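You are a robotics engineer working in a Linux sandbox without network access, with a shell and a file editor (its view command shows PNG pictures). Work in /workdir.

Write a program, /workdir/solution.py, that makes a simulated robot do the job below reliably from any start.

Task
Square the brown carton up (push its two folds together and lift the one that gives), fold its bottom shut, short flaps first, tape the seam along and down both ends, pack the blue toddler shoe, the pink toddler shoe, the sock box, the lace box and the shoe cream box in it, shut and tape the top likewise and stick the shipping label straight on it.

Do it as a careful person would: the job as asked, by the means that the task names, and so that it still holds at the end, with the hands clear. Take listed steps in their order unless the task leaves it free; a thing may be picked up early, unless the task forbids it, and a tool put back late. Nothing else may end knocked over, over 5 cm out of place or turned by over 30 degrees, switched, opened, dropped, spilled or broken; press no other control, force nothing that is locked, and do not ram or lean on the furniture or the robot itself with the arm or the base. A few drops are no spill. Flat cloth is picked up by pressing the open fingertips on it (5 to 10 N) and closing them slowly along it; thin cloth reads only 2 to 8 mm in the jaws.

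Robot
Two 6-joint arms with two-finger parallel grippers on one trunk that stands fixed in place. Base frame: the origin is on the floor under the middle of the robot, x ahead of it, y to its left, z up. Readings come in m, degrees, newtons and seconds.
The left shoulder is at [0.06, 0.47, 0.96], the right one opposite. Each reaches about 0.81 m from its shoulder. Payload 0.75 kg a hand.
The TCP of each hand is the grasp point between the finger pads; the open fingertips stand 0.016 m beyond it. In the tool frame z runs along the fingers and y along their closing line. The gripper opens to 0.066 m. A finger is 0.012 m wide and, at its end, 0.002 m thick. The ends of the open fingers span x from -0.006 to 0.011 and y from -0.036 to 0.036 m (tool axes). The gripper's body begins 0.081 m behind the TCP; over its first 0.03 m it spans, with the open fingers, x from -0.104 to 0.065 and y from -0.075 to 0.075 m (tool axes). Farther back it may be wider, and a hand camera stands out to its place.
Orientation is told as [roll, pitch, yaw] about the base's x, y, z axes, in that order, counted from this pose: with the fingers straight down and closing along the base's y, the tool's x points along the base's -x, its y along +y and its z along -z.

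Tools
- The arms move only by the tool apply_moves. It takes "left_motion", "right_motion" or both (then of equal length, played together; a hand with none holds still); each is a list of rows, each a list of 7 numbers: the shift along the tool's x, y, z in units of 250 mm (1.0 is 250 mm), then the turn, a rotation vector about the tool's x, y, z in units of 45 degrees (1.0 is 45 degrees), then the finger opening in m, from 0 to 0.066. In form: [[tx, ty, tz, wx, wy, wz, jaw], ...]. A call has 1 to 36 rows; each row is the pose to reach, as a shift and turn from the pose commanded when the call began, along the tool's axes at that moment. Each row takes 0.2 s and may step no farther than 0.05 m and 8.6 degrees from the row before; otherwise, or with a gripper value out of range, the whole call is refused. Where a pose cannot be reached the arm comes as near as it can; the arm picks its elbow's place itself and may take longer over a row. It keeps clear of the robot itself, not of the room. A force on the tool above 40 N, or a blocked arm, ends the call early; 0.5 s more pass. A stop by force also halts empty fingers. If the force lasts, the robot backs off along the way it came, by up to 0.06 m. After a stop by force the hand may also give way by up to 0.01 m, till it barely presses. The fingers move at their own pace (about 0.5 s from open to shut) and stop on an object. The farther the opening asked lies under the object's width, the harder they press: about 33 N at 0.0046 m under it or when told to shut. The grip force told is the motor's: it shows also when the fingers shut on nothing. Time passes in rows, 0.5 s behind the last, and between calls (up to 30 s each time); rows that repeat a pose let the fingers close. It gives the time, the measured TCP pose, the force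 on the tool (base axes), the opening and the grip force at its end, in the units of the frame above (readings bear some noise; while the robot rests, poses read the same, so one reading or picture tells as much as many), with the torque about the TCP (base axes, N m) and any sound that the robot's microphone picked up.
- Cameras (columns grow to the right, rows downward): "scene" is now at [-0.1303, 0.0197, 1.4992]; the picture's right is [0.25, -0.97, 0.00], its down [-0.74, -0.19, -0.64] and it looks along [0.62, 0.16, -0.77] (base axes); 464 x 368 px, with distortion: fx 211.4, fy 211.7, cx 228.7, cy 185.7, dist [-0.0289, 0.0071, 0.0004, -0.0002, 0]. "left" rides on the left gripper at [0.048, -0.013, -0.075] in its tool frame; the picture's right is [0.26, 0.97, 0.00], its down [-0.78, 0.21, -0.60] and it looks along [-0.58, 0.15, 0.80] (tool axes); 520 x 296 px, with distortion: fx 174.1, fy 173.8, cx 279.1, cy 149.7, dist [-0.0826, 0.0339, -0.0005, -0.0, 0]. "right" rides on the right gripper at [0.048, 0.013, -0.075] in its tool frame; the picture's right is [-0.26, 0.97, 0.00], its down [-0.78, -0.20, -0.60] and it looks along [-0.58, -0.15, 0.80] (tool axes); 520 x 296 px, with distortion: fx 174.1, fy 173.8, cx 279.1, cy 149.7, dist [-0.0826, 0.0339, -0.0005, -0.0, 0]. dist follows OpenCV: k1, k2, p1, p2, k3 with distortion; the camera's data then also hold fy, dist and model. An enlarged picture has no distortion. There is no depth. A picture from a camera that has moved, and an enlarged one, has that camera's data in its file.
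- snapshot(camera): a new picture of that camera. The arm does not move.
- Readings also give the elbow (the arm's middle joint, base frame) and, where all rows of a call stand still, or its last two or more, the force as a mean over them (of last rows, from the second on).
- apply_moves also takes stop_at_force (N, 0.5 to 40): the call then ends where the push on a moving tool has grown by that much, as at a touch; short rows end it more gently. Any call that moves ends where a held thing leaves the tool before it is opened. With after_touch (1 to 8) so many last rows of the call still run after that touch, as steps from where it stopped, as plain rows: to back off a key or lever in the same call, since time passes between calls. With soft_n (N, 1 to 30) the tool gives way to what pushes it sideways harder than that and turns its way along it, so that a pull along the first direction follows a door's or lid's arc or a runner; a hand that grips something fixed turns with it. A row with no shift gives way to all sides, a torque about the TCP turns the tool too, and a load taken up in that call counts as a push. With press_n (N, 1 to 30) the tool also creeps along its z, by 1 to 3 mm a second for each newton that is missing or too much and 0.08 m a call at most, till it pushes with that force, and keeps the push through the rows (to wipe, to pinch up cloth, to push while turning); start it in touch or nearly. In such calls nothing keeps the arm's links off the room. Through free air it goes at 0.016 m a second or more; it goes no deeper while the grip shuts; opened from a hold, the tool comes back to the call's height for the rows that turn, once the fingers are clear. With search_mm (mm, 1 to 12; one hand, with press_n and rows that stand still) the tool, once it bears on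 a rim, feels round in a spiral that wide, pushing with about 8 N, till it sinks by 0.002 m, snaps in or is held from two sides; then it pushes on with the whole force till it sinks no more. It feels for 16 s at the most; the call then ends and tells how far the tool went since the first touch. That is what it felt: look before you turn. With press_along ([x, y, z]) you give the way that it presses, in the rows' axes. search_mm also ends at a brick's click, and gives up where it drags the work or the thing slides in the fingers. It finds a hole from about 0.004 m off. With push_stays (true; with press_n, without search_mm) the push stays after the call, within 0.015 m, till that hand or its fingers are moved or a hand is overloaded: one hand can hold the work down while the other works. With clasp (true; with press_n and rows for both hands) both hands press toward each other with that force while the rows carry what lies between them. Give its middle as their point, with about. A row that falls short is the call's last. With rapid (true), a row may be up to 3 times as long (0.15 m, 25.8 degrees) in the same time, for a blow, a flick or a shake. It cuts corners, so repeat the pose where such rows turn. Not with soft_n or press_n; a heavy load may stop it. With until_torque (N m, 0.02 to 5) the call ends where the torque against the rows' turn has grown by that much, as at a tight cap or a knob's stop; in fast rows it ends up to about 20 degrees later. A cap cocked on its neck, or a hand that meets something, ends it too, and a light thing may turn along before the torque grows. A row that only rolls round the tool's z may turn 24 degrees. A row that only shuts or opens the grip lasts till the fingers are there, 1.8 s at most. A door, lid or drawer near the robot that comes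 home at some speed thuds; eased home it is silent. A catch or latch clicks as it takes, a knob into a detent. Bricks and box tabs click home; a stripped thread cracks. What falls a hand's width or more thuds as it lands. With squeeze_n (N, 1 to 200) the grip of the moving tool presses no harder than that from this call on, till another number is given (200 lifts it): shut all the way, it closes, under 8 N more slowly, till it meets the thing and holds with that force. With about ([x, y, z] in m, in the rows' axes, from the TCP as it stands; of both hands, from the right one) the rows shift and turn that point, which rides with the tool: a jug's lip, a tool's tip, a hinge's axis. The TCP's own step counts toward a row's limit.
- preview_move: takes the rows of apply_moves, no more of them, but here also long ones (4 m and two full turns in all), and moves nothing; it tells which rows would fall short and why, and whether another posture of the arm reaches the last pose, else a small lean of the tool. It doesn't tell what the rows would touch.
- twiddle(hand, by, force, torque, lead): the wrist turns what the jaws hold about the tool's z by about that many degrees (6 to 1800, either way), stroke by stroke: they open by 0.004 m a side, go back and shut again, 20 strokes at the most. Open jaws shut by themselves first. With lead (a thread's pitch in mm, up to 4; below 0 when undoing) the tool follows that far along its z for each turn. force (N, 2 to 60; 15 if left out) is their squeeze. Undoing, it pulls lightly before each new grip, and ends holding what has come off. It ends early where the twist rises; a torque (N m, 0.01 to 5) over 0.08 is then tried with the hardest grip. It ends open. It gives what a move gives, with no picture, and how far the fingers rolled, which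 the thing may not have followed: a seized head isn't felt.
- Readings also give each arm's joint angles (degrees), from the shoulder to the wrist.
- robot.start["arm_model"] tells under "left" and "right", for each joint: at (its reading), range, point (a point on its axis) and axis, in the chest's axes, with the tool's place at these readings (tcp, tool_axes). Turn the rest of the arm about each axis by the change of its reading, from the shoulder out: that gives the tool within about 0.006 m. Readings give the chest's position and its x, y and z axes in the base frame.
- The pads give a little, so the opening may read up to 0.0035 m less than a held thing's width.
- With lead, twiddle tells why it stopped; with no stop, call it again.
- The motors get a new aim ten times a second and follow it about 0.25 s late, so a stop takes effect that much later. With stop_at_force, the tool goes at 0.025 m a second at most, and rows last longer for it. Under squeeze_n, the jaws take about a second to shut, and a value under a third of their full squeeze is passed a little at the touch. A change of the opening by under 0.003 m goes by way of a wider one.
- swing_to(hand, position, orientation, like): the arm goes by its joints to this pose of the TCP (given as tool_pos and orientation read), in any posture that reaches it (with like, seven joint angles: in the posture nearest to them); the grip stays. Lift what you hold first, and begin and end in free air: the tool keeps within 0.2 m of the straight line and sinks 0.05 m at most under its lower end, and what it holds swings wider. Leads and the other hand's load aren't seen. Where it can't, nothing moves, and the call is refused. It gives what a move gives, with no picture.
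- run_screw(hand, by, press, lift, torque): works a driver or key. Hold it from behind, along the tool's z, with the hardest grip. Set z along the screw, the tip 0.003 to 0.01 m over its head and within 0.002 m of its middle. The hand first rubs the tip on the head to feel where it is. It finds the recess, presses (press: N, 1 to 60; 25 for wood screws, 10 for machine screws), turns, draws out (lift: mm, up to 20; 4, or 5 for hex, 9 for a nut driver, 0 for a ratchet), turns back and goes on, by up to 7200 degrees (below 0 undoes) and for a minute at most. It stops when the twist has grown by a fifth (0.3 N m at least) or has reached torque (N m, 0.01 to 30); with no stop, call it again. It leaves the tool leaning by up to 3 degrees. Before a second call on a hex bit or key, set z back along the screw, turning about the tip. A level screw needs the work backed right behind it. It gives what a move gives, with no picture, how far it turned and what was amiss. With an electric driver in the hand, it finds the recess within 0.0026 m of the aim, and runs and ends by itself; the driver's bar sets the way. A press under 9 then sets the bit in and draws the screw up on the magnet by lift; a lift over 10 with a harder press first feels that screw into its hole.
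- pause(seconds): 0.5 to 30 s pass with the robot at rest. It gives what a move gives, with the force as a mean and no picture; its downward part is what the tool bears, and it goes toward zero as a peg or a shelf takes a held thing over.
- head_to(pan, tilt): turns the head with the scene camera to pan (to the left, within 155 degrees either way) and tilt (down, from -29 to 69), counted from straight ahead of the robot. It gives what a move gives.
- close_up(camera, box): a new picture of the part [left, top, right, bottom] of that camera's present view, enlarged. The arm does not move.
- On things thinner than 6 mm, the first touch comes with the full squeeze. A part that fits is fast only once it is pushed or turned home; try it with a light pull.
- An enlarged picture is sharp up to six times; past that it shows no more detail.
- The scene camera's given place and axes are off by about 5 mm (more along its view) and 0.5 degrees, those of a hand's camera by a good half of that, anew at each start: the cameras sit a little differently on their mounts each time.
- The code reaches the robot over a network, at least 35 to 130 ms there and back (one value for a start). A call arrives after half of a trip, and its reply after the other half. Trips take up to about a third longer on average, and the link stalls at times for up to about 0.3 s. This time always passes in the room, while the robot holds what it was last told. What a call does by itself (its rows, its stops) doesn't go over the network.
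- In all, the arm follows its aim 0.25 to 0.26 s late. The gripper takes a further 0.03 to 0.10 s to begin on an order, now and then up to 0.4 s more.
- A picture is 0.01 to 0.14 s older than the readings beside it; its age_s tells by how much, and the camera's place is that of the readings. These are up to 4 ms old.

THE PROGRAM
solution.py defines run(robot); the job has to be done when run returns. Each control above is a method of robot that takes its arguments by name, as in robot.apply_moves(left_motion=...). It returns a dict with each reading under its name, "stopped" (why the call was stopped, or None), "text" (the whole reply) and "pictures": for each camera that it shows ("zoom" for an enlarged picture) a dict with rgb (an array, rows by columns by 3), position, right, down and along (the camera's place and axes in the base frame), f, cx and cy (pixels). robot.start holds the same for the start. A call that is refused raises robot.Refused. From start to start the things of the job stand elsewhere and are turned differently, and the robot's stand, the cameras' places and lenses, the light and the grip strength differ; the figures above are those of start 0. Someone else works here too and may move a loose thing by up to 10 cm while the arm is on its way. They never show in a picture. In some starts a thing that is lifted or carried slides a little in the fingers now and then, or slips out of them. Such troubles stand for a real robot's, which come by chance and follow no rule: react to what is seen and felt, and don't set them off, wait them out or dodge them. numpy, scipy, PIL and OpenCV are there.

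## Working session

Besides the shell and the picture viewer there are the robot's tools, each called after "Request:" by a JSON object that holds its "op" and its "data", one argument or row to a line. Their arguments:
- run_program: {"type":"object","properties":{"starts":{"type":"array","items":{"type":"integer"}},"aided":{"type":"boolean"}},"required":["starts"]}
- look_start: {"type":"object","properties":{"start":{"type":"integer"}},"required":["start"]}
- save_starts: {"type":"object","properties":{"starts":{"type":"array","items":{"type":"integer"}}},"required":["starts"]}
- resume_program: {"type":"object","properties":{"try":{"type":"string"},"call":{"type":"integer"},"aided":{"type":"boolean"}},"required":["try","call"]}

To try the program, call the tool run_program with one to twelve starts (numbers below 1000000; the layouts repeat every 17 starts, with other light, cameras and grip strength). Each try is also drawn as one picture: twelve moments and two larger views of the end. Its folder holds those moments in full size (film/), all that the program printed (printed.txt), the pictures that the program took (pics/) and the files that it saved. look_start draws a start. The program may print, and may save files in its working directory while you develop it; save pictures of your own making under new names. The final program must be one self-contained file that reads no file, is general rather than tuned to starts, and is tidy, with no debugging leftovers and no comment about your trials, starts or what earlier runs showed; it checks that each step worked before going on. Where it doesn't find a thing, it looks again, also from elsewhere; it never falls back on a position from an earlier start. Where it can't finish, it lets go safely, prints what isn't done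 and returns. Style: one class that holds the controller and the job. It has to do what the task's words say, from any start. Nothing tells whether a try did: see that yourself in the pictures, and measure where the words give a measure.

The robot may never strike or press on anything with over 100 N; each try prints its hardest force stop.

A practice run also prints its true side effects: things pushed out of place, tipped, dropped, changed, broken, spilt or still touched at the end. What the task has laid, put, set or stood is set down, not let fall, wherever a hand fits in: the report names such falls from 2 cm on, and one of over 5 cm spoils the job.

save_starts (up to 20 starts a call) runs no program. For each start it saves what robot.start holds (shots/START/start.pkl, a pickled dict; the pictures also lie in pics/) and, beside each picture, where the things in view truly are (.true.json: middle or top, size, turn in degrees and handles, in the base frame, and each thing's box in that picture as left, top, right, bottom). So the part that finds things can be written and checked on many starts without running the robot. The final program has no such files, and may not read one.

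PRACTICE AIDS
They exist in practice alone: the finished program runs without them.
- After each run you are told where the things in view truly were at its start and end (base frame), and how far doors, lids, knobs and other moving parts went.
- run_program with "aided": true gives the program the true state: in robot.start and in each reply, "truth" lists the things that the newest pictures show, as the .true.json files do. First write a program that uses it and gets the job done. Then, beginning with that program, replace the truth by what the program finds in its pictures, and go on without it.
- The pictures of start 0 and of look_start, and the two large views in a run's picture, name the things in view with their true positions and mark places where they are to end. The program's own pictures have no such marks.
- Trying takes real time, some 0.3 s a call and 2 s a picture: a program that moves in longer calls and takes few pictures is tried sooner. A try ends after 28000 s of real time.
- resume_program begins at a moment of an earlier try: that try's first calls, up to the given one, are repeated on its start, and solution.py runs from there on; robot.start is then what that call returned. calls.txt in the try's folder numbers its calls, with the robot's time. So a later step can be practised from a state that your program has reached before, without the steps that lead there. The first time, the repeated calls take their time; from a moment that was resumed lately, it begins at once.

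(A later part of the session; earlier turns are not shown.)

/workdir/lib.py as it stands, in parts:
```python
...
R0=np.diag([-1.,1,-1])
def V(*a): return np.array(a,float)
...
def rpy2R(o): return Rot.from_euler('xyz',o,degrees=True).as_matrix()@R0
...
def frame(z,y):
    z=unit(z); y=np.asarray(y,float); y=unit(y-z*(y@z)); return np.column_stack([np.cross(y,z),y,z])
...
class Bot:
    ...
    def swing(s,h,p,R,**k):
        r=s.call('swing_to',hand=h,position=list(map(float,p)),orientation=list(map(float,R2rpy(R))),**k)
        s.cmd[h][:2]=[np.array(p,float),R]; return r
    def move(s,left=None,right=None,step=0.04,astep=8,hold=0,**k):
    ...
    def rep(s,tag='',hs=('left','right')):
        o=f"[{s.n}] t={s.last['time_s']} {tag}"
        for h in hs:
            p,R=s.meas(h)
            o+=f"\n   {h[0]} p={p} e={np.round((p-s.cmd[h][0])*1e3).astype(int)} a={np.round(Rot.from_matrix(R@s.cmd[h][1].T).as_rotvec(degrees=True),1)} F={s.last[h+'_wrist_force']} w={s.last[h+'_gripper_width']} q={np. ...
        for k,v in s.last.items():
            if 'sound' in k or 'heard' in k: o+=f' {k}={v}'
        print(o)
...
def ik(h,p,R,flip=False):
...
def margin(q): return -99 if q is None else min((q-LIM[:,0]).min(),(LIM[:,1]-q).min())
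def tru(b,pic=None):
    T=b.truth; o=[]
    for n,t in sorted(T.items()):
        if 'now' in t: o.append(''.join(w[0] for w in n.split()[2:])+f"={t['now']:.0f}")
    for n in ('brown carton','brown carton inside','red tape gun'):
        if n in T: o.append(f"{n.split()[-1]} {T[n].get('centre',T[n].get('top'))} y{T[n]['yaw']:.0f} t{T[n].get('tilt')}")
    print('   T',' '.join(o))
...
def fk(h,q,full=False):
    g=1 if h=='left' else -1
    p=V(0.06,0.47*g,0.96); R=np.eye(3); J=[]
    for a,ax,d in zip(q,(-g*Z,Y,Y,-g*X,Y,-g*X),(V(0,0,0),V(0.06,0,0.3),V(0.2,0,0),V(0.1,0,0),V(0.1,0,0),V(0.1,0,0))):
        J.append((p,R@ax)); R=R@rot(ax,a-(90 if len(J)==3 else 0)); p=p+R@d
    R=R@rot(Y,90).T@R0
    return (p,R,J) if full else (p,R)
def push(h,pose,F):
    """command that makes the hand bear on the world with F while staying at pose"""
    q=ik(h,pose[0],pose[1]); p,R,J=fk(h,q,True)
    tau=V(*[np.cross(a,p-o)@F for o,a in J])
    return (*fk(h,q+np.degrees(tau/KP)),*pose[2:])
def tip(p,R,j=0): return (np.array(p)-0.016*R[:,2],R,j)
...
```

Request:
{"op": "run_program", "data": {
  "starts": [14],
  "aided": true
}}

```text
start 14: the program ran to its end; ended at 23 s after 21 calls; force stops 1, the hardest at 40 N; side effects: none; picture: runs/009_start14/film.png
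truly, at the start (base frame, m): blue toddler shoe middle [0.444, -0.457, 0.781], turned 1.0 degrees; brown carton inside top [0.405, 0.13, 0.828], turned -90.0 degrees; pink toddler shoe middle [0.594, -0.331, 0.781], turned -108.0 degrees; sock box middle [0.459, -0.301, 0.756], turned 68.0 degrees; lace box middle [0.327, -0.352, 0.752], turned -81.0 degrees; shoe cream box middle [0.485, -0.392, 0.757], turned -89.0 degrees; shipping label middle [0.685, 0.235, 0.815], turned -90.0 degrees; brown carton back bottom flap middle [0.356, -0.04, 0.752], turned to 0.0 degrees (shut 90.0, open 0.0); brown carton front bottom flap middle [0.356, 0.13, 0.742], turned to 0.0 degrees (shut 90.0, open 0.0); brown carton right wall middle [0.455, -0.08, 0.745], turned to 2.0 degrees (shut 90.0, open 0.0); brown carton right bottom flap middle [0.36, -0.08, 0.745], turned to -0.0 degrees (shut 90.0, open 0.0); brown carton left bottom flap middle [0.36, 0.17, 0.749], turned to 0.0 degrees (shut 90.0, open 0.0); brown carton back wall middle [0.455, -0.04, 0.752], turned to 178.0 degrees (shut 90.0, open 0.0); brown carton left wall middle [0.455, 0.17, 0.749], turned to 2.0 degrees (shut 90.0, open 0.0); brown carton back top flap middle [0.554, -0.04, 0.752], turned to 0.0 degrees (shut 90.0, open 0.0); brown carton front top flap middle [0.554, 0.13, 0.742], turned to 0.0 degrees (shut 90.0, open 0.0)
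truly, at the end (base frame, m): blue toddler shoe middle [0.444, -0.457, 0.781], turned 1.0 degrees; brown carton inside top [0.404, 0.128, 0.828], turned -91.0 degrees; pink toddler shoe middle [0.594, -0.331, 0.781], turned -108.0 degrees; sock box middle [0.459, -0.301, 0.756], turned 68.0 degrees; lace box middle [0.327, -0.352, 0.752], turned -81.0 degrees; shoe cream box middle [0.485, -0.392, 0.757], turned -89.0 degrees; shipping label middle [0.685, 0.235, 0.815], turned -90.0 degrees; brown carton left wall middle [0.454, 0.167, 0.749], turned to 2.0 degrees (shut 90.0, open 0.0); brown carton back wall middle [0.451, -0.043, 0.752], turned to 178.0 degrees (shut 90.0, open 0.0); brown carton left top flap middle [0.549, 0.166, 0.749], turned to 0.0 degrees (shut 90.0, open 0.0); brown carton left bottom flap middle [0.36, 0.168, 0.749], turned to 0.0 degrees (shut 90.0, open 0.0); brown carton right top flap middle [0.546, -0.084, 0.745], turned to 0.0 degrees (shut 90.0, open 0.0); brown carton right bottom flap middle [0.356, -0.082, 0.745], turned to -0.0 degrees (shut 90.0, open 0.0); red tape gun middle [0.474, 0.409, 0.769], turned 10.0 degrees; brown carton back top flap middle [0.55, -0.044, 0.751], turned to 0.1 degrees (shut 90.0, open 0.0); brown carton back bottom flap middle [0.353, -0.041, 0.751], turned to 0.1 degrees (shut 90.0, open 0.0)
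truly, parts that move: brown carton back bottom flap turns from 90 (shut) to 0 (open) degrees: 0 at the start, 0 to 0.1 on the way, 0.1 at the end; brown carton front bottom flap turns from 90 (shut) to 0 (open) degrees: 0 at the start, 0 to 0 on the way, 0 at the end; brown carton right wall turns from 90 (shut) to 0 (open) degrees: 2 at the start, 2 to 2 on the way, 2 at the end; brown carton right bottom flap turns from 90 (shut) to 0 (open) degrees: -0 at the start, -0 to -0 on the way, -0 at the end; brown carton left bottom flap turns from 90 (shut) to 0 (open) degrees: 0 at the start, 0 to 0 on the way, 0 at the end; brown carton back wall turns from 90 (shut) to 0 (open) degrees: 178 at the start, 178 to 178 on the way, 178 at the end; brown carton left wall turns from 90 (shut) to 0 (open) degrees: 2 at the start, 2 to 2 on the way, 2 at the end; brown carton back top flap turns from 90 (shut) to 0 (open) degrees: 0 at the start, 0 to 0.1 on the way, 0.1 at the end
3.1, 2.4] w=0.05
 r p=[ 0.457 -0.167 0.759] e=[ 6 -12  0] dq=[ 1.5 0.3 -0.4 0.2 0.1 0.5] F=[-2.3, -5.1, 1.7] w=0.0502
   T bw=178 fbf=0 ftf=0 lbf=0 ltf=0 lw=2 rbf=-0 rw=2 inside [0.408, 0.14, 0.828] y-91 tNone gun [0.474, 0.409, 0.769] y10 t0
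[8] 6
 l p=[0.456 0.26 0.762] e=[ 2 10 -1] dq=[ 1.2 0.1 -0.4 0.5 0.1 0.2] F=[-2.0, 5.0, 2.3] w=0.0498
 r p=[ 0.454 -0.165 0.786] e=[ 4 -16 -14] dq=[ 1.6 -1.2 -0.7 0.3 0.7 0.2] F=[-0.1, -4.5, -3.3] w=0.0502
   T bw=178 fbf=0 ftf=0 lbf=0 ltf=0 lw=2 rbf=-0 rw=2 inside [0.408, 0.146, 0.836] y-91 tNone gun [0.474, 0.409, 0.769] y10 t0
[10] 10
 l p=[0.451 0.243 0.764] e=[-2 4 -3] dq=[ 0.1 -0.2 -0.6 0.7 0.5 -0.1] F=[-2.0, 2.0, 0.6] w=0.05
 r p=[ 0.442 -0.14  0.794] e=[ -4 -3 -11] dq=[-0.1 -1.1 -0.5 0.1 0.5 -0. ] F=[-0.1, 0.2, -2.5] w=0.0502
   T bbf=0 btf=0 bw=178 fbf=0 lbf=0 ltf=0 lw=2 rbf=-0 rw=2 inside [0.404, 0.128, 0.828] y-91 tNone
[12] 14
 l p=[0.451 0.232 0.767] e=[ 0 5 -4] dq=[ 0.3 -0.4 -0.3 0.4 0.5 -0. ] F=[-2.7, 1.4, -0.7] w=0.05
 r p=[ 0.439 -0.13  0.798] e=[ -3 -5 -12] dq=[ 0.1 -1.1 -0.6 0.3 0.7 0.1] F=[-0.7, 0.0, -2.0] w=0.0502
   T bbf=0 btf=0 bw=178 fbf=0 lbf=0 ltf=0 lw=2 rbf=-0 rw=2 inside [0.404, 0.128, 0.828] y-91 tNone
[14] 18
 l p=[0.449 0.222 0.77 ] e=[-1 6 -6] dq=[ 0.5 -0.6 -0.2 0.3 0.3 -0. ] F=[-2.4, 1.4, 0.0] w=0.05
 r p=[ 0.435 -0.117 0.807] e=[ -3 -5 -14] dq=[ 0.1 -1.3 -0.4 0.3 0.6 0.3] F=[-0.4, 0.1, -3.5] w=0.0502
   T bbf=0 bw=178 fbf=0 ftf=0 lbf=0 ltf=0 lw=2 rbf=-0 rw=2 inside [0.404, 0.128, 0.828] y-91 tNone
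[16] 35
 l p=[0.459 0.262 0.762] e=[ 4 -4 4] dq=[-0.3 0.3 0.2 -0.3 0.5 0.5] F=[0.5, -0.7, 0.7] w=0.05
 r p=[ 0.449 -0.134 0.828] e=[ -6 -1 -13] dq=[-0.3 -1.1 -0.8 -0.1 0.6 0.6] F=[-0.9, 0.0, -3.2] w=0.0502
   T bbf=0 btf=0 bw=178 lbf=0 ltf=0 lw=2 rbf=-0 rw=2 inside [0.404, 0.128, 0.828] y-91 tNone gun [0.474, 0.409, 0.769] y10 t0
[18] 90
 l p=[0.457 0.263 0.761] e=[ 2 -3 3] dq=[-0.3 0.3 0.1 -0.3 0.6 0.6] F=[0.1, -0.9, 0.4] w=0.05
 r p=[ 0.455 -0.011 0.906] e=[-1 -6 -1] dq=[ 0.2 0.9 -1.6 0.3 0.6 0.5] F=[-5.0, -5.3, 0.3] w=0.0502
   T btf=0 bw=178 fbf=0 ftf=0 lbf=0 ltf=0 lw=2 rw=2 inside [0.404, 0.128, 0.828] y-91 tNone gun [0.474, 0.409, 0.769] y10 t0
[20] back
 l p=[0.457 0.264 0.76 ] e=[ 2 -3 3] dq=[-0.2 0.3 0. -0.3 0.6 0.6] F=[0.1, -1.2, 1.8] w=0.05
 r p=[ 0.454 -0.124 0.845] e=[-2 0 -6] dq=[-0.2 -0.7 -0.1 0.2 0.4 0.2] F=[3.9, 3.0, -1.4] w=0.0502
   T bbf=0 btf=0 bw=178 lbf=0 ltf=0 lw=2 rbf=-0 rw=2 inside [0.404, 0.128, 0.828] y-91 tNone gun [0.474, 0.409, 0.769] y10 t0
36.75247931480408
```

```bash
cd /workdir; python3 mont.py - 4 400 'g:pics/*zoom.png'; head -12 runs/009*/printed.txt
```

```text
/workdir/runs/009_start14 8 (640, 1600, 3)
[4] down
 l p=[0.453 0.282 0.756] e=[-2 2 -1] dq=[ 0.1 -0.1 -0.2 0.2 -0. -0.2] F=[-0.9, 2.1, 7.0] w=0.0496
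 r p=[ 0.451 -0.194 0.759] e=[-4 -1 7] dq=[ 0.1 1.1 -0.6 0.4 -0.9 -0.3] F=[-14.2, -10.0, 23.3] w=0.0477
STOP 5 stopped in row 4 (right hand): the force on the tool passed its limit at 40 N (the readings are from after the stop); the commanded pose is now the measured one
[5] push
 l p=[0.453 0.282 0.756] e=[0 0 0] dq=[ 0. -0.1 0.2 0.  0. -0.1] F=[-3.1, 1.5, 5.4] w=0.0496
 r p=[ 0.453 -0.193 0.759] e=[0 0 0] dq=[ 0. -0.1 0.1 0.  0.1 0.1] F=[-2.0, 0.3, 3.0] w=0.0498
[6] 5
 l p=[0.455 0.261 0.762] e=[1 8 0] dq=[ 0.9 0.1 -0.4 0.3 0.  0.4] F=[-3.8, 3.1, 2.4] w=0.05
 r p=[ 0.457 -0.167 0.759] e=[ 6 -12  0] dq=[ 1.5 0.3 -0.4 0.2 0.1 0.5] F=[-2.3, -5.1, 1.7] w=0.0502
   T bw=178 fbf=0 ftf=0 lbf=0 ltf=0 lw=2 rbf=-0 rw=2 inside [0.408, 0.14, 0.828] y-91 tNone gun [0.474, 0.409, 0.769] y10 t0
[8] 6
```

View /workdir/pics/a.png

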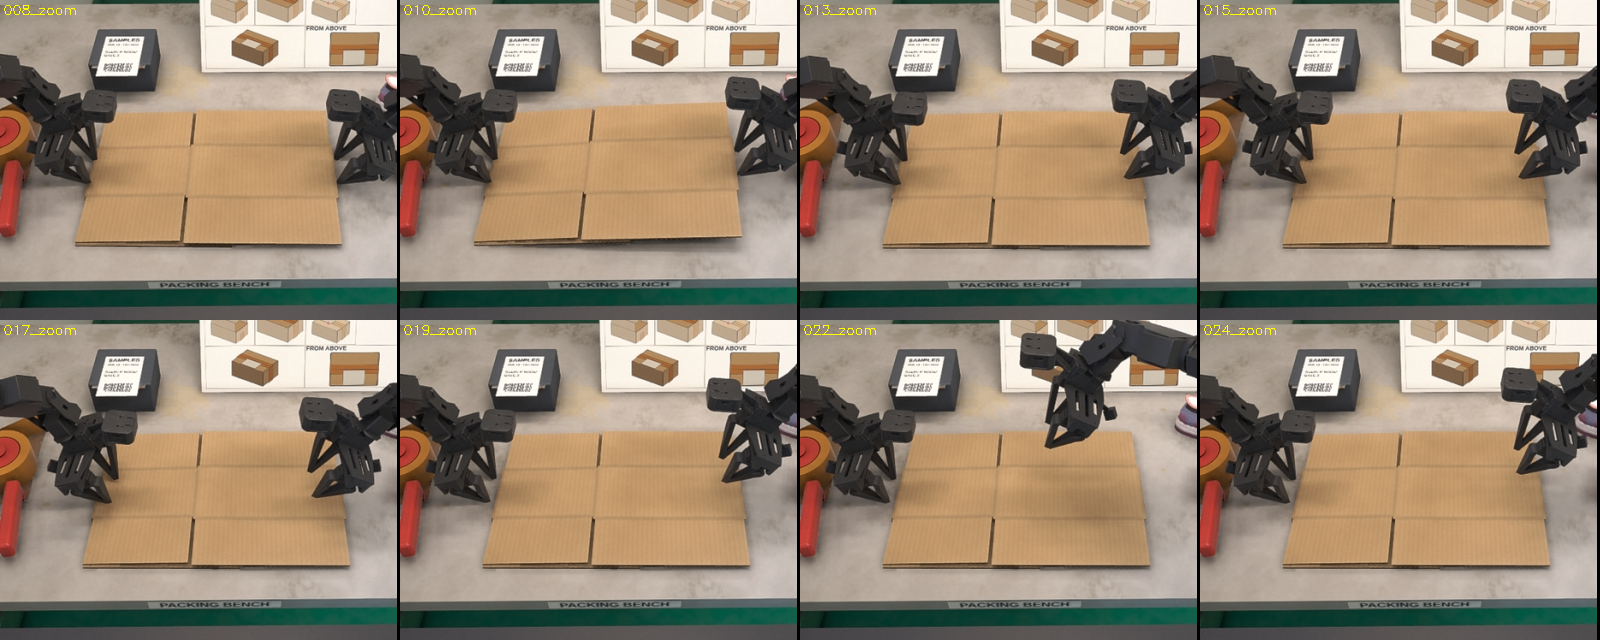

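```bash
cd /workdir; cat > solution.py <<'E'
import sys, os, time
sys.path.insert(0,'/workdir')
from lib import *
def run(robot):
    b=Bot(robot); t0=time.time()
    rng=np.random.default_rng(0)
    b.swing('left',V(0.35,0.3,1.0),R0); b.swing('right',V(0.35,-0.3,1.0),R0)
    for i in range(24):
        W={}
        for h,g in (('left',1),('right',-1)):
            while True:
                p=V(rng.uniform(0.3,0.5),g*rng.uniform(0.13,0.4),rng.uniform(0.9,1.1)); R=rpy2R([-g*rng.uniform(-10,50),rng.uniform(-40,10),rng.uniform(-70,70)])
                q=ik(h,p,R)
                if margin(q)>15 and q[4]>25: break
            W[h]=(p,R,0)
        b.move(**W)
        if i%6==0: b.move(**W,hold=8)
    b.move(left=(V(0.33,0.3,0.9),R0,0),right=(V(0.33,-0.22,0.9),R0,0))
    for z in (0.78,0.77,0.765,0.76,0.755,0.75,0.745,0.74,0.745,0.75,0.755,0.76,0.765,0.77,0.78,0.79):
        b.move(left=(V(0.33,0.3,z),R0,0),right=(V(0.33,-0.22,z),R0,0))
E
cat > an1.py <<'E'
import sys,glob
from lib import *
def load(f):
    o=[]
    with open(f,'rb') as h:
        while True:
            try:o.append(pickle.load(h))
            except EOFError: return o
if __name__=='__main__':
  np.set_printoptions(precision=1,formatter={'float':lambda x:f'{x:5.1f}'})
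  for cmd,r in load(sorted(glob.glob('runs/*'))[-1]+'/log.pkl'):
    h='right'
    q=np.delete(r[h+'_joint angles'],2); qc=ik(h,*cmd[h][:2]); p,R,J=fk(h,q,True)
    F=V(*r[h+'_wrist_force']);T=V(*r[h+'_wrist_torque'])
    tau=V(*[np.cross(a,p-o)@F+a@T for o,a in J])
    print(q[1:3].astype(int),qc-q,-tau[:5],(r[h+'_tool_pos']-cmd[h][0])*1e3,round(cmd[h][0][2],3),F[2])
E
```

```text
(no output)
```

Request:
{"op": "run_program", "data": {
  "starts": [14]
}}

```text
start 14: the program ran to its end; ended at 90 s after 47 calls; force stops 0; side effects: none; picture: runs/010_start14/film.png
truly, at the start (base frame, m): blue toddler shoe middle [0.444, -0.457, 0.781], turned 1.0 degrees; brown carton inside top [0.405, 0.13, 0.828], turned -90.0 degrees; pink toddler shoe middle [0.594, -0.331, 0.781], turned -108.0 degrees; sock box middle [0.459, -0.301, 0.756], turned 68.0 degrees; lace box middle [0.327, -0.352, 0.752], turned -81.0 degrees; shoe cream box middle [0.485, -0.392, 0.757], turned -89.0 degrees; shipping label middle [0.685, 0.235, 0.815], turned -90.0 degrees; brown carton back bottom flap middle [0.356, -0.04, 0.752], turned to 0.0 degrees (shut 90.0, open 0.0); brown carton front bottom flap middle [0.356, 0.13, 0.742], turned to 0.0 degrees (shut 90.0, open 0.0); brown carton right wall middle [0.455, -0.08, 0.745], turned to 2.0 degrees (shut 90.0, open 0.0); brown carton right bottom flap middle [0.36, -0.08, 0.745], turned to -0.0 degrees (shut 90.0, open 0.0); brown carton left bottom flap middle [0.36, 0.17, 0.749], turned to 0.0 degrees (shut 90.0, open 0.0); brown carton back wall middle [0.455, -0.04, 0.752], turned to 178.0 degrees (shut 90.0, open 0.0); brown carton left wall middle [0.455, 0.17, 0.749], turned to 2.0 degrees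 (shut 90.0, open 0.0); brown carton back top flap middle [0.554, -0.04, 0.752], turned to 0.0 degrees (shut 90.0, open 0.0); brown carton front top flap middle [0.554, 0.13, 0.742], turned to 0.0 degrees (shut 90.0, open 0.0)
truly, at the end (base frame, m): blue toddler shoe middle [0.444, -0.457, 0.781], turned 1.0 degrees; brown carton inside top [0.405, 0.13, 0.828], turned -90.0 degrees; pink toddler shoe middle [0.594, -0.331, 0.781], turned -108.0 degrees; sock box middle [0.459, -0.301, 0.756], turned 68.0 degrees; lace box middle [0.327, -0.352, 0.752], turned -81.0 degrees; shoe cream box middle [0.485, -0.392, 0.757], turned -89.0 degrees; shipping label middle [0.685, 0.235, 0.815], turned -90.0 degrees; brown carton left bottom flap middle [0.36, 0.17, 0.749], turned to 0.0 degrees (shut 90.0, open 0.0); brown carton front bottom flap middle [0.356, 0.13, 0.742], turned to 0.0 degrees (shut 90.0, open 0.0); brown carton left wall middle [0.455, 0.17, 0.749], turned to 2.0 degrees (shut 90.0, open 0.0); brown carton left top flap middle [0.55, 0.17, 0.749], turned to 0.0 degrees (shut 90.0, open 0.0); brown carton front top flap middle [0.554, 0.13, 0.742], turned to 0.0 degrees (shut 90.0, open 0.0); brown carton back bottom flap middle [0.356, -0.04, 0.752], turned to 0.0 degrees (shut 90.0, open 0.0); brown carton back wall middle [0.455, -0.04, 0.752], turned to 178.0 degrees (shut 90.0, open 0.0); red tape gun middle [0.474, 0.409, 0.769], turned 10.0 degrees; brown carton back top flap middle [0.554, -0.04, 0.752], turned to 0.0 degrees (shut 90.0, open 0.0)
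truly, parts that move: brown carton back bottom flap turns from 90 (shut) to 0 (open) degrees: 0 at the start, 0 to 0 on the way, 0 at the end; brown carton front bottom flap turns from 90 (shut) to 0 (open) degrees: 0 at the start, 0 to 0 on the way, 0 at the end; brown carton right wall turns from 90 (shut) to 0 (open) degrees: 2 at the start, 2 to 2 on the way, 2 at the end; brown carton right bottom flap turns from 90 (shut) to 0 (open) degrees: -0 at the start, -0 to -0 on the way, -0 at the end; brown carton left bottom flap turns from 90 (shut) to 0 (open) degrees: 0 at the start, 0 to 0 on the way, 0 at the end; brown carton back wall turns from 90 (shut) to 0 (open) degrees: 178 at the start, 178 to 178 on the way, 178 at the end; brown carton left wall turns from 90 (shut) to 0 (open) degrees: 2 at the start, 2 to 2 on the way, 2 at the end; brown carton back top flap turns from 90 (shut) to 0 (open) degrees: 0 at the start, 0 to 0 on the way, 0 at the end
```

```bash
cd /workdir; python3 an1.py | tr -s ' '
```

```text
[ 7 112] [ 0.6 -0.4 -0.3 -0.2 0.2 -0.0] [ 0.0 0.8 0.8 -0.1 0.2] [ 0.3 -4.0 -3.7] 0.906 2.0
[ 7 112] [ 0.6 -0.5 -0.3 -0.1 0.3 0.1] [ 0.0 0.4 0.2 -0.1 -0.1] [ 0.2 -4.0 -5.0] 0.906 1.3
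[-10 101] [ -0.4 -1.1 -1.5 0.2 0.4 0.3] [ -0.1 -0.6 -0.4 0.0 0.1] [ -2.4 1.0 -14.9] 1.087 -1.7
[ 3 112] [ 0.3 -0.1 -1.1 -0.6 0.3 0.6] [ 0.5 -0.4 -1.2 -0.3 -0.5] [ -2.7 -5.3 -7.9] 0.99 -1.1
[-15 125] [ -0.2 -0.1 -1.1 -0.2 0.2 -0.5] [ -0.0 -0.5 -1.7 0.0 -0.8] [ -6.2 0.6 -6.1] 0.973 -1.9
[20 69] [ 0.1 0.1 -2.0 0.7 0.5 0.2] [ -0.3 -0.2 -1.4 0.2 -1.1] [ -3.4 -4.2 -10.0] 1.052 -1.4
[-37 129] [ -0.9 -1.2 0.2 -0.0 0.1 0.2] [ 0.1 0.3 1.0 -0.1 0.4] [ 1.3 4.4 -4.2] 1.078 1.7
[ -7 107] [ 0.2 -0.2 -1.0 0.2 0.2 0.5] [ 0.2 -0.1 -1.3 0.2 -0.6] [ -2.3 -3.4 -4.9] 1.023 -1.5
[ -7 107] [ 0.2 -0.3 -0.9 0.1 0.2 0.4] [ -0.0 -0.3 -1.2 0.0 -0.5] [ -2.2 -2.9 -4.9] 1.023 -1.6
[-13 106] [ 0.4 -1.2 -0.0 -0.5 -0.2 -0.2] [ -0.2 -0.1 1.2 0.1 0.8] [ 1.2 -0.3 -8.7] 1.093 1.2
[19 86] [ -0.2 -0.5 -1.0 0.1 0.3 0.0] [ -0.2 -0.4 -1.6 0.1 -1.0] [ -4.4 -1.2 -8.3] 0.958 -0.7
[31 45] [ 0.1 -0.9 -0.4 -0.8 -0.0 0.6] [ 0.5 -0.6 -1.6 -0.0 -1.4] [ -0.8 1.8 -11.4] 1.073 -2.5
[ 15 103] [ -0.2 -2.1 0.5 0.3 -0.5 0.3] [ -0.0 -0.5 1.1 0.1 0.8] [ -1.9 0.5 -15.8] 0.928 -1.5
[ 0 96] [ -0.2 -1.3 -1.1 0.2 -0.2 -0.1] [ -0.8 -0.4 -0.4 -0.1 -0.2] [ -1.6 -0.4 -19.1] 1.096 -0.9
[-1 89] [ -0.3 -1.0 -1.1 -0.3 0.4 0.2] [ 0.1 -0.5 -0.3 0.0 0.1] [ -1.5 2.5 -13.5] 1.092 -1.3
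[-1 89] [ -0.3 -1.0 -0.8 0.0 -0.3 0.1] [ 0.2 -0.6 -0.8 0.1 -0.2] [ -2.6 0.8 -11.8] 1.092 -1.8
[ 0 94] [ -0.4 -0.8 -0.3 0.1 -0.2 0.4] [ 0.2 0.1 1.0 0.0 0.6] [ -1.6 2.3 -9.1] 1.083 1.0
[11 82] [ 0.4 -0.5 -1.0 -0.0 -0.0 -0.3] [ -0.6 -0.3 -1.6 -0.0 -1.1] [ -1.4 -3.8 -8.8] 1.042 -1.6
[-10 105] [ -0.3 -1.2 0.1 0.2 0.1 0.4] [ -0.1 0.1 1.4 -0.4 0.9] [ 1.9 1.2 -5.2] 1.06 1.5
[ -5 103] [ 6.8 16.1 -13.6 -8.8 -14.6 55.3] [ -0.1 -0.1 -1.5 0.2 -1.0] [-112.8 -33.9 36.8] 0.997 -1.3
[-41 130] [ 3.4 54.1 -44.8 2.0 10.7 50.7] [ -0.0 -0.0 0.8 0.2 0.6] [-139.2 -159.8 33.1] 1.008 1.1
[ 0 89] [ 0.5 23.2 -25.6 17.2 -24.0 36.6] [ -0.5 0.1 -0.9 0.2 -0.3] [-179.2 -97.2 26.8] 1.096 -2.3
[ 0 89] [ 0.5 23.1 -25.4 17.2 -24.1 36.8] [ 0.0 0.4 -0.6 0.3 -0.5] [-179.0 -97.0 27.1] 1.096 -1.0
[-36 135] [-15.4 57.6 -56.1 0.6 6.2 25.1] [ 0.0 0.4 0.8 0.1 0.2] [-213.4 -157.3 28.0] 0.978 2.0
[-23 116] [ -0.4 42.0 -42.9 1.7 6.0 40.4] [ 0.1 -0.3 -0.9 -0.0 -0.2] [-168.2 -107.7 28.4] 1.018 -2.0
[-29 129] [ 7.1 40.8 -36.3 -22.9 -16.6 56.7] [ 0.1 0.5 0.8 -0.1 0.1] [-217.2 -98.2 29.7] 1.002 2.1
[-35 128] [ 27.4 32.0 -22.6 -35.4 -8.1 81.7] [ -0.1 -0.4 -0.5 0.1 -0.1] [-129.8 -99.1 27.1] 1.022 -1.3
[-52 140] [108.3 29.7 -11.3 -74.3 -86.9 159.2] [ 0.1 -0.1 0.4 -0.1 0.0] [-159.7 -196.1 25.7] 1.043 1.5
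[-43 151] [ 15.6 52.1 -40.9 2.1 -8.0 55.6] [ 0.1 0.2 0.6 0.1 0.1] [-146.9 -194.6 27.0] 0.9 1.4
[-29 161] [ 16.4 53.0 -44.6 3.2 -5.2 55.5] [ 0.0 0.3 0.5 0.1 0.1] [-140.4 -194.6 71.8] 0.78 1.8
[-29 161] [ 16.4 54.3 -44.6 3.3 -6.4 55.5] [ 0.1 0.2 0.3 0.1 -0.1] [-140.5 -194.4 80.8] 0.77 1.7
[-28 161] [ 16.5 54.8 -44.8 3.3 -6.8 55.5] [ -0.2 0.3 0.6 -0.3 0.1] [-140.6 -194.8 84.6] 0.765 1.8
[-28 161] [ 16.5 55.6 -44.8 3.3 -7.5 55.5] [ -0.1 0.2 0.5 -0.1 0.1] [-140.7 -194.9 89.5] 0.76 1.6
[-28 161] [ 16.5 56.4 -44.8 3.3 -8.3 55.5] [ -0.2 0.3 0.6 -0.3 0.1] [-140.8 -195.0 94.4] 0.755 1.9
[-28 161] [ 16.6 57.2 -44.9 3.3 -9.1 55.5] [ -0.2 0.1 0.0 -0.2 -0.2] [-140.9 -195.1 99.4] 0.75 1.9
[-28 161] [ 16.6 57.9 -44.9 3.3 -9.8 55.5] [ -0.0 0.2 0.2 -0.1 -0.0] [-141.0 -195.2 104.2] 0.745 1.6
[-28 161] [ 16.6 58.7 -45.0 3.3 -10.6 55.5] [ -0.0 0.2 0.3 0.0 -0.0] [-141.1 -195.2 109.2] 0.74 1.8
[-29 161] [ 16.6 59.0 -44.9 3.3 -11.6 55.5] [ 0.1 -0.3 -0.3 0.1 0.2] [-144.6 -197.3 106.4] 0.745 -2.8
[-30 161] [ 16.6 59.2 -44.5 3.3 -12.5 55.5] [ 0.1 -0.4 -1.0 0.2 -0.2] [-145.4 -198.0 105.3] 0.75 -2.3
[-32 160] [ 16.6 59.7 -44.0 3.2 -13.3 55.5] [ -0.1 -0.3 -0.4 0.0 0.1] [-145.9 -198.1 104.8] 0.755 -2.7
[-33 160] [ 16.5 60.2 -43.5 3.2 -14.4 55.5] [ -0.2 -0.3 -0.4 -0.1 0.2] [-146.4 -198.4 104.5] 0.76 -3.4
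[-34 159] [ 16.0 60.3 -42.9 3.1 -15.3 55.2] [ 0.1 -0.3 -0.6 0.3 -0.0] [-146.7 -197.7 104.5] 0.765 -2.2
[-35 158] [ 16.0 60.8 -42.2 3.0 -16.3 55.2] [ 0.1 -0.3 -0.5 0.0 -0.0] [-147.2 -197.6 105.0] 0.77 -1.8
[-37 157] [ 16.0 60.9 -41.0 3.0 -17.6 55.2] [ 0.1 -0.4 -0.8 0.2 -0.2] [-147.0 -197.6 104.4] 0.78 -2.3
[-38 156] [ 15.9 60.9 -39.8 2.9 -18.9 55.2] [ 0.1 -0.2 -0.4 0.2 0.0] [-146.6 -197.2 104.3] 0.79 -1.6
```

```bash
cd /workdir; python3 -c "
from an1 import *
L=load('runs/010_start14/log.pkl')
k0=set(L[0][1])
for i,(c,r) in enumerate(L):
    e={k:r[k] for k in set(r)-k0}
    if e: print(i,e)
print([r['time_s'] for c,r in L][15:25])
" | cut -c1-300 | head -8; sed -i "s/h='right'/h='left'/" an1.py; python3 an1.py | tr -s ' ' | tail -26 | cut -c1-130
```

```text
1 {'left_mean force': [-4.4, 3.54, -0.18], 'right_mean force': [0.22, -0.36, 1.4]}
8 {'left_mean force': [0.31, 0.46, -2.55], 'right_mean force': [-2.18, -2.15, -1.34]}
15 {'left_mean force': [-4.99, 2.05, -1.04], 'right_mean force': [-0.92, -0.5, -2.0]}
19 {'left hand out of reach, approached as far as the arm can': "row 4 (row 4: the arm can't take that pose from this posture; short by 0.009 m and 6.0 degrees)"}
21 {'left hand out of reach, approached as far as the arm can': 'row 15 (row 15: joint 6 at its end (1 is at the shoulder); short by 0.007 m and 5.0 degrees)'}
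22 {'left_mean force': [0.57, 0.36, 1.32], 'right_mean force': [-3.46, -0.7, -1.77]}
29 {'right hand out of reach, approached as far as the arm can': "row 2 (row 2: the arm would meet the robot's body; short by 0.004 m and 0.0 degrees)"}
30 {'right hand out of reach, approached as far as the arm can': "row 1 (row 1: the arm would meet the robot's body; short by 0.01 m and 0.0 degrees)"}
[-18 146] [-37.5 34.0 -35.6 58.0 59.6 -139.9] [ -0.2 0.2 0.7 -0.0 0.3] [-84.5 -66.6 15.8] 0.913 0.6
[-1 90] [ -6.1 11.9 -13.3 -1.1 8.8 -72.9] [ -0.4 0.1 -1.2 -0.1 -0.8] [-50.0 -31.0 11.0] 1.06 -1.4
[ -3 117] [-25.9 1.3 7.7 42.5 -35.8 -105.3] [ -0.1 0.7 0.8 0.1 0.2] [-73.4 -35.9 31.5] 0.928 1.9
[ -3 117] [-26.0 1.3 7.7 42.5 -35.9 -105.4] [ 0.3 0.5 0.7 0.3 0.1] [-73.9 -36.2 31.3] 0.928 1.5
[13 74] [ -5.4 -15.8 25.0 21.9 -41.4 -56.2] [ 0.4 -0.2 -1.3 -0.3 -1.0] [ 6.9 40.0 9.5] 1.073 -1.9
[-5 87] [-29.7 -12.2 19.6 38.2 -26.5 -89.0] [ -0.3 -0.1 1.3 0.1 1.0] [-23.9 -62.8 27.0] 1.099 1.8
[-3 97] [-14.8 2.8 3.8 -13.3 9.9 -70.8] [ -0.1 0.5 0.4 -0.1 -0.0] [-16.1 -129.2 41.5] 1.013 1.4
[17 93] [ -7.2 -16.4 30.0 -17.7 -54.2 -26.1] [ 0.6 -0.1 -1.5 -0.3 -1.0] [-12.4 9.9 17.9] 0.944 -0.3
[ 0 79] [-19.1 -11.7 18.1 -4.1 -24.9 -72.9] [ -0.1 -0.5 -0.2 -0.0 0.2] [-55.4 -108.8 27.6] 1.085 -1.3
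[15 93] [ -8.4 -14.6 27.3 -5.5 -16.8 -63.7] [ 0.0 0.6 0.6 -0.0 0.1] [ 26.7 -108.7 35.3] 0.9 1.6
[ 21 101] [-10.1 -3.8 26.4 -6.2 -26.8 -63.7] [ 0.2 0.9 0.8 0.0 0.1] [ 16.4 -115.4 76.0] 0.78 2.0
[ 22 102] [-10.1 -3.1 25.7 -6.5 -26.8 -63.1] [ -0.1 0.8 0.9 -0.1 0.3] [ 15.4 -115.7 74.6] 0.77 1.6
[ 22 102] [-10.1 -2.4 25.5 -6.6 -27.1 -63.1] [ 0.3 0.7 0.8 0.1 0.2] [ 15.3 -115.7 76.8] 0.765 1.5
[ 23 102] [-10.1 -1.8 24.9 -6.7 -27.1 -62.9] [ -0.0 0.8 0.6 -0.0 0.1] [ 13.9 -114.9 77.0] 0.76 1.8
[ 23 103] [-10.1 -1.4 24.7 -6.7 -27.3 -62.8] [ -0.1 0.5 0.5 -0.1 0.1] [ 14.2 -114.9 78.0] 0.755 1.1
[ 24 103] [-10.1 -1.2 24.3 -6.8 -27.3 -62.8] [ 0.0 0.5 0.3 -0.0 -0.1] [ 13.8 -114.6 76.6] 0.75 1.4
[ 24 103] [-10.1 -0.8 24.1 -6.9 -27.4 -62.8] [ 0.3 0.5 0.3 0.1 -0.1] [ 13.9 -114.9 76.9] 0.745 1.4
[ 25 103] [-10.1 -0.4 23.7 -6.9 -27.4 -62.7] [ -0.0 0.5 0.5 -0.0 0.1] [ 13.4 -114.6 77.4] 0.74 1.0
[ 25 104] [-10.1 -1.3 23.7 -6.9 -27.4 -62.6] [ -0.2 0.1 -0.1 -0.1 -0.0] [ 10.9 -112.8 72.4] 0.745 0.2
[ 25 104] [-10.1 -2.1 23.7 -6.9 -27.1 -62.6] [ -0.0 -0.6 0.1 -0.1 0.3] [ 9.4 -111.3 67.7] 0.75 -2.0
[ 25 103] [-10.1 -2.8 23.9 -6.9 -27.1 -62.6] [ 0.1 -0.9 -0.6 0.0 0.1] [ 7.7 -109.9 65.0] 0.755 -2.4
[ 24 103] [-10.1 -3.2 24.1 -6.8 -27.1 -62.6] [ -0.1 -1.1 -1.0 -0.1 -0.2] [ 7.7 -110.0 64.8] 0.76 -2.4
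[ 24 103] [-10.1 -3.6 24.3 -6.8 -26.7 -62.6] [ 0.1 -0.9 -0.2 0.0 0.3] [ 7.8 -109.9 63.8] 0.765 -2.6
[ 23 103] [-10.1 -3.9 24.4 -6.7 -26.7 -62.6] [ -0.1 -0.9 -0.8 0.0 -0.1] [ 7.6 -109.9 64.2] 0.77 -2.2
[ 22 102] [-10.1 -4.8 25.0 -6.6 -26.4 -62.6] [ 0.1 -1.1 -0.7 0.1 0.1] [ 8.4 -110.6 63.4] 0.78 -2.9
[ 21 101] [-10.1 -5.6 25.6 -6.5 -26.1 -62.6] [ -0.4 -1.1 -0.8 -0.1 -0.0] [ 9.3 -110.9 62.8] 0.79 -2.6
```

```bash
cd /workdir; cat > an2.py <<'E'
from an1 import *
np.set_printoptions(precision=1,formatter={'float':lambda x:f'{x:.1f}'})
for cmd,r in eval('load(glob.glob("runs/%03d*"%int(sys.argv[1]))[0]+"/log.pkl")['+sys.argv[2]+']'):
  o=''
  for h in ('left','right'):
    q=np.delete(r[h+'_joint angles'],2); qc=ik(h,*cmd[h][:2]); p,R,J=fk(h,q,True)
    F=V(*r[h+'_wrist_force']);T=V(*r[h+'_wrist_torque'])
    tau=V(*[np.cross(a,p-o)@F+a@T for o,a in J])
    o+=f'{cmd[h][0][2]:.3f} {r[h+"_tool_pos"][2]:.4f} {(qc-q)[[0,1,2,4]]}{-tau[[0,1,2,4]]}{F} | '
  print(o)
E
cat > solution.py <<'E'
import sys, os, time
sys.path.insert(0,'/workdir')
from lib import *
def run(robot):
    b=Bot(robot); t0=time.time()
    C=V(0.45,0.07,0.8)
    def see(tag): b.rep(tag); b.at(C,0.65); tru(b)
    x=0.455
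    RL=frame(V(0,0,-1),Y); RR=frame(V(0,0.8,-1),Y)
    def low(p): return (V(*p)-RR@V(0.002,-0.033,0.016),RR,0.066)
    b.move(left=tip((x,0.275,0.85),RL,0),right=low((x,-0.185,0.85)))
    b.swing('left',*tip((x,0.275,0.8),RL)[:2]); b.swing('right',*low((x,-0.185,0.8))[:2])
    for z in (0.77,0.76,0.755,0.75,0.745,0.74,0.735,0.74):
        b.move(left=tip((x,0.275,z),RL,0),right=low((x,-0.185,z)),step=0.015)
    L=tip((x,0.275,0.738),RL,0)
    def arc(a,r=0.165): return low((x,0.015-r*np.cos(np.radians(a)),0.743+r*np.sin(np.radians(a))))
    b.move(left=L,right=arc(0),step=0.005); see('push')
    for f,a in ((8,0),(10,14),(14,14),(18,16),(22,18)):
        b.move(left=push('left',L,-f*0.7*Y),right=push('right',arc(a),f*Y),step=0.01); see(f)
        if b.truth.get('brown carton left wall',{'now':0})['now']>15: break
    b.move(left=L,right=arc(35,0.155),step=0.01); see('35')
E
```

```text
(no output)
```

Request:
{"op": "run_program", "data": {
  "starts": [14],
  "aided": true
}}

```text
start 14: the program ran to its end; ended at 22 s after 25 calls; force stops 0; side effects: pk carton right is still touched; picture: runs/011_start14/film.png
truly, at the start (base frame, m): blue toddler shoe middle [0.444, -0.457, 0.781], turned 1.0 degrees; brown carton inside top [0.405, 0.13, 0.828], turned -90.0 degrees; pink toddler shoe middle [0.594, -0.331, 0.781], turned -108.0 degrees; sock box middle [0.459, -0.301, 0.756], turned 68.0 degrees; lace box middle [0.327, -0.352, 0.752], turned -81.0 degrees; shoe cream box middle [0.485, -0.392, 0.757], turned -89.0 degrees; shipping label middle [0.685, 0.235, 0.815], turned -90.0 degrees; brown carton back bottom flap middle [0.356, -0.04, 0.752], turned to 0.0 degrees (shut 90.0, open 0.0); brown carton front bottom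 flap middle [0.356, 0.13, 0.742], turned to 0.0 degrees (shut 90.0, open 0.0); brown carton right wall middle [0.455, -0.08, 0.745], turned to 2.0 degrees (shut 90.0, open 0.0); brown carton right bottom flap middle [0.36, -0.08, 0.745], turned to -0.0 degrees (shut 90.0, open 0.0); brown carton left bottom flap middle [0.36, 0.17, 0.749], turned to 0.0 degrees (shut 90.0, open 0.0); brown carton back wall middle [0.455, -0.04, 0.752], turned to 178.0 degrees (shut 90.0, open 0.0); brown carton left wall middle [0.455, 0.17, 0.749], turned to 2.0 degrees (shut 90.0, open 0.0); brown carton back top flap middle [0.554, -0.04, 0.752], turned to 0.0 degrees (shut 90.0, open 0.0); brown carton front top flap middle [0.554, 0.13, 0.742], turned to 0.0 degrees (shut 90.0, open 0.0)
truly, at the end (base frame, m): blue toddler shoe middle [0.444, -0.457, 0.781], turned 1.0 degrees; brown carton inside top [0.409, 0.149, 0.858], turned -91.0 degrees; pink toddler shoe middle [0.594, -0.331, 0.781], turned -108.0 degrees; sock box middle [0.459, -0.301, 0.756], turned 68.0 degrees; lace box middle [0.327, -0.352, 0.752], turned -81.0 degrees; shoe cream box middle [0.485, -0.392, 0.757], turned -89.0 degrees; shipping label middle [0.685, 0.235, 0.815], turned -90.0 degrees; brown carton back wall middle [0.454, -0.036, 0.827], turned to 177.9 degrees (shut 90.0, open 0.0); brown carton right bottom flap middle [0.358, -0.074, 0.83], turned to -0.0 degrees (shut 90.0, open 0.0); brown carton left wall middle [0.459, 0.166, 0.77], turned to 2.1 degrees (shut 90.0, open 0.0); brown carton back bottom flap middle [0.355, -0.033, 0.827], turned to 0.0 degrees (shut 90.0, open 0.0); brown carton back top flap middle [0.552, -0.038, 0.827], turned to 0.0 degrees (shut 90.0, open 0.0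); brown carton left bottom flap middle [0.364, 0.169, 0.77], turned to 0.0 degrees (shut 90.0, open 0.0); brown carton left top flap middle [0.554, 0.164, 0.77], turned to 0.0 degrees (shut 90.0, open 0.0); red tape gun middle [0.474, 0.409, 0.769], turned 10.0 degrees; brown carton front bottom flap middle [0.359, 0.128, 0.774], turned to 0.0 degrees (shut 90.0, open 0.0)
truly, parts that move: brown carton back bottom flap turns from 90 (shut) to 0 (open) degrees: 0 at the start, 0 to 0 on the way, 0 at the end; brown carton front bottom flap turns from 90 (shut) to 0 (open) degrees: 0 at the start, 0 to 0 on the way, 0 at the end; brown carton right wall turns from 90 (shut) to 0 (open) degrees: 2 at the start, 2 to 2.1 on the way, 2.1 at the end; brown carton right bottom flap turns from 90 (shut) to 0 (open) degrees: -0 at the start, -0 to -0 on the way, -0 at the end; brown carton left bottom flap turns from 90 (shut) to 0 (open) degrees: 0 at the start, 0 to 0 on the way, 0 at the end; brown carton back wall turns from 90 (shut) to 0 (open) degrees: 178 at the start, 177.9 to 178 on the way, 177.9 at the end; brown carton left wall turns from 90 (shut) to 0 (open) degrees: 2 at the start, 2 to 2.1 on the way, 2.1 at the end; brown carton back top flap turns from 90 (shut) to 0 (open) degrees: 0 at the start, 0 to 0 on the way, 0 at the end
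[12] push
 l p=[0.452 0.276 0.754] e=[-3 1 0] dq=[-0.  0. -0.1 -0.1 -0.7 0.1] F=[-5.1, 2.3, 12.4] w=0.0
 r p=[ 0.465 -0.157 0.774] e=[ 8 -23 -2] dq=[ 2.9 0.2 -0.9 0.3 -0.6 0.1] F=[-9.4, -15.2, 17.9] w=0.0659
   T btf=0 bw=178 lbf=0 ltf=0 lw=2 rbf=-0 rw=2 carton [0.455, 0.13, 0.742] y-90 t0 inside [0.405, 0.13, 0.828] y-90 tNone gun [0.474, 0.409, 0.769] y10 t0
[14] 8
 l p=[0.452 0.276 0.755] e=[-5 19 -6] dq=[ 1.6 -0.4 -0.8 0.6 -1.6 -0. ] F=[-10.0, 10.1, 12.0] w=0.0
 r p=[ 0.447 -0.122 0.776] e=[ -1 -11 -12] dq=[ 0.8 -0.9 -0.7 0.9 0.3 -0.5] F=[-3.7, -7.1, 1.8] w=0.0659
   T bbf=0 btf=0 bw=178 lbf=0 ltf=0 lw=2 rbf=-0 rw=2 inside [0.403, 0.156, 0.829] y-92 tNone gun [0.474, 0.409, 0.769] y10 t0
[16] 10
 l p=[0.453 0.275 0.755] e=[-5 23 -7] dq=[ 2. -0.5 -1.  1.2 -1.6 -0.2] F=[-8.7, 11.8, 12.3] w=0.0
 r p=[ 0.444 -0.115 0.804] e=[ -1 -14 -25] dq=[ 1.2 -2.5 -0.5 0.7 0.1 -0.2] F=[-0.6, -2.7, -3.2] w=0.0659
   T bbf=0 btf=0 bw=178 lbf=0 ltf=0 lw=2 rbf=-0 rw=2 inside [0.403, 0.164, 0.839] y-93 tNone gun [0.474, 0.409, 0.769] y10 t0
[18] 14
 l p=[0.454 0.26 0.756] e=[-4 16 -9] dq=[ 1.5 -0.8 -0.8 0.6 -0.6 -0. ] F=[-2.6, 5.7, 0.5] w=0.0
 r p=[ 0.44 -0.107 0.81 ] e=[ 1 -17 -26] dq=[ 1.4 -2.3 -0.7 1.  0. -0.4] F=[0.5, -2.7, -2.4] w=0.0659
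   T bbf=0 btf=0 bw=178 lbf=0 ltf=0 lw=2 rbf=-0 rw=2 inside [0.405, 0.154, 0.846] y-93 tNone gun [0.474, 0.409, 0.769] y10 t0
[20] 18
 l p=[0.452 0.244 0.758] e=[ -6 10 -11] dq=[ 0.7 -1.1 -0.9 -0.1 -0.2 0.1] F=[-3.3, 3.0, 0.8] w=0.0
 r p=[ 0.43 -0.087 0.822] e=[ -3 -10 -24] dq=[ 0.6 -2.2 -0.7 0.4 0.1 -0. ] F=[-0.1, -0.7, -2.9] w=0.0659
   T bbf=0 btf=0 bw=178 fbf=0 lbf=0 ltf=0 lw=2 rbf=-0 rw=2 inside [0.403, 0.15, 0.856] y-93 tNone
[22] 22
 l p=[0.454 0.241 0.76 ] e=[ -4 17 -13] dq=[ 1.3 -1.3 -0.7 0.7 -0.7 0.1] F=[-4.3, 7.8, -1.1] w=0.0
 r p=[ 0.432 -0.083 0.833] e=[ 6 -18 -25] dq=[ 1.8 -2.2 -0.8 0.4 0.2 0.1] F=[-0.2, -5.2, -1.5] w=0.0659
   T bbf=0 btf=0 bw=178 fbf=0 lbf=0 ltf=0 lw=2 rbf=-0 rw=2 inside [0.405, 0.151, 0.859] y-93 tNone
[24] 35
 l p=[0.453 0.26 0.755] e=[ -2 -15  1] dq=[-1.6 -0.2 0.4 -0.7 0.7 0.2] F=[5.1, -8.9, 6.8] w=0.0
 r p=[ 0.447 -0.1  0.841] e=[-10 -4 -24] dq=[-0.3 -2. -1.3 -0.3 0.4 0.7] F=[-0.9, 0.0, -4.3] w=0.0659
   T bbf=0 btf=0 bw=178 lbf=0 ltf=0 lw=2 rbf=-0 rw=2 inside [0.409, 0.149, 0.858] y-91 tNone gun [0.474, 0.409, 0.769] y10 t0
```

```bash
cd /workdir; python3 mont.py - 4 400 'g:pics/*zoom.png'; python3 an2.py 11 1:
```

```text
/workdir/runs/011_start14 7 (640, 1600, 3)
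0.786 0.7835 [-0.0 -0.3 -0.1 -0.3][0.1 0.9 0.5 0.0][0.4 0.1 2.0] | 0.803 0.7973 [-0.2 -0.8 0.1 -0.2][-0.3 0.5 0.3 -0.1][0.1 0.7 1.0] | 
0.776 0.7745 [-0.0 -0.2 -0.1 -0.4][0.2 1.1 0.9 0.2][1.1 0.0 2.2] | 0.793 0.7890 [-0.2 -0.5 -0.1 -0.1][-0.1 1.0 0.7 -0.0][0.6 0.6 1.9] | 
0.771 0.7685 [-0.0 -0.4 -0.1 -0.2][-0.7 1.1 0.8 0.1][0.2 -1.8 2.1] | 0.788 0.7816 [-0.2 -0.7 -0.1 -0.1][-0.0 0.9 0.3 -0.2][-0.5 -0.4 2.2] | 
0.766 0.7626 [-0.0 -0.4 -0.1 -0.1][-0.1 0.5 0.2 -0.1][-0.3 -0.2 1.4] | 0.783 0.7772 [-0.2 -0.7 -0.2 -0.2][0.1 0.6 -0.1 -0.3][-1.0 -1.1 1.9] | 
0.761 0.7573 [-0.0 -0.5 -0.1 -0.3][0.1 0.5 0.1 -0.1][-0.1 0.3 1.2] | 0.778 0.7739 [-0.1 -0.4 -0.2 -0.3][0.0 1.9 -0.1 -0.6][-2.8 -2.0 5.6] | 
0.756 0.7546 [-0.0 -0.2 -0.1 -0.4][0.4 2.9 1.0 -0.3][-0.5 1.2 7.2] | 0.773 0.7736 [0.1 0.2 -0.3 -0.8][0.7 4.8 -0.5 -1.5][-7.4 -7.0 14.6] | 
0.751 0.7543 [-0.0 0.4 -0.1 -0.9][0.3 5.5 0.6 -1.5][-5.3 3.3 15.9] | 0.768 0.7735 [0.3 0.7 -0.4 -1.4][0.6 7.9 -0.7 -2.7][-12.2 -10.2 23.9] | 
0.756 0.7545 [-0.0 -0.2 -0.1 -0.4][-0.4 4.5 1.0 -0.8][-3.6 0.8 12.0] | 0.773 0.7736 [0.3 -0.0 -0.3 -1.1][0.0 6.3 -0.8 -2.4][-10.9 -7.8 19.1] | 
0.754 0.7545 [-0.0 0.0 -0.1 -0.7][-0.1 4.2 0.2 -1.2][-5.1 2.3 12.4] | 0.776 0.7739 [2.9 0.2 -0.9 -0.6][3.3 5.5 -1.6 -1.6][-9.4 -15.2 17.9] | 
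0.761 0.7548 [1.6 -0.4 -0.8 -1.6][1.9 2.4 -3.1 -2.8][-10.0 10.1 12.0] | 0.788 0.7756 [0.8 -0.9 -0.7 0.3][1.5 -0.3 -2.0 -0.4][-3.7 -7.1 1.8] | 
0.762 0.7550 [2.0 -0.5 -1.0 -1.6][2.9 2.4 -3.1 -3.0][-8.7 11.8 12.3] | 0.830 0.8044 [1.2 -2.5 -0.5 0.1][0.8 -1.8 -1.5 0.1][-0.6 -2.7 -3.2] | 
0.766 0.7564 [1.5 -0.8 -0.8 -0.6][1.7 -0.8 -2.0 -1.0][-2.6 5.7 0.5] | 0.835 0.8097 [1.4 -2.3 -0.7 0.0][1.3 -1.4 -1.0 0.3][0.5 -2.7 -2.4] | 
0.769 0.7578 [0.7 -1.1 -0.9 -0.2][0.4 -0.6 -1.6 -0.9][-3.3 3.0 0.8] | 0.846 0.8222 [0.6 -2.2 -0.7 0.1][0.3 -1.5 -0.9 0.1][-0.1 -0.7 -2.9] | 
0.773 0.7600 [1.3 -1.3 -0.7 -0.7][2.0 -2.0 -3.3 -1.5][-4.3 7.8 -1.1] | 0.857 0.8325 [1.8 -2.2 -0.8 0.2][2.0 -1.1 -1.4 0.2][-0.2 -5.2 -1.5] | 
0.754 0.7549 [-1.6 -0.2 0.4 0.7][-2.4 4.8 5.0 1.7][5.1 -8.9 6.8] | 0.865 0.8409 [-0.3 -2.0 -1.3 0.4][-0.3 -2.3 -1.5 -0.1][-0.9 0.0 -4.3] | 
```

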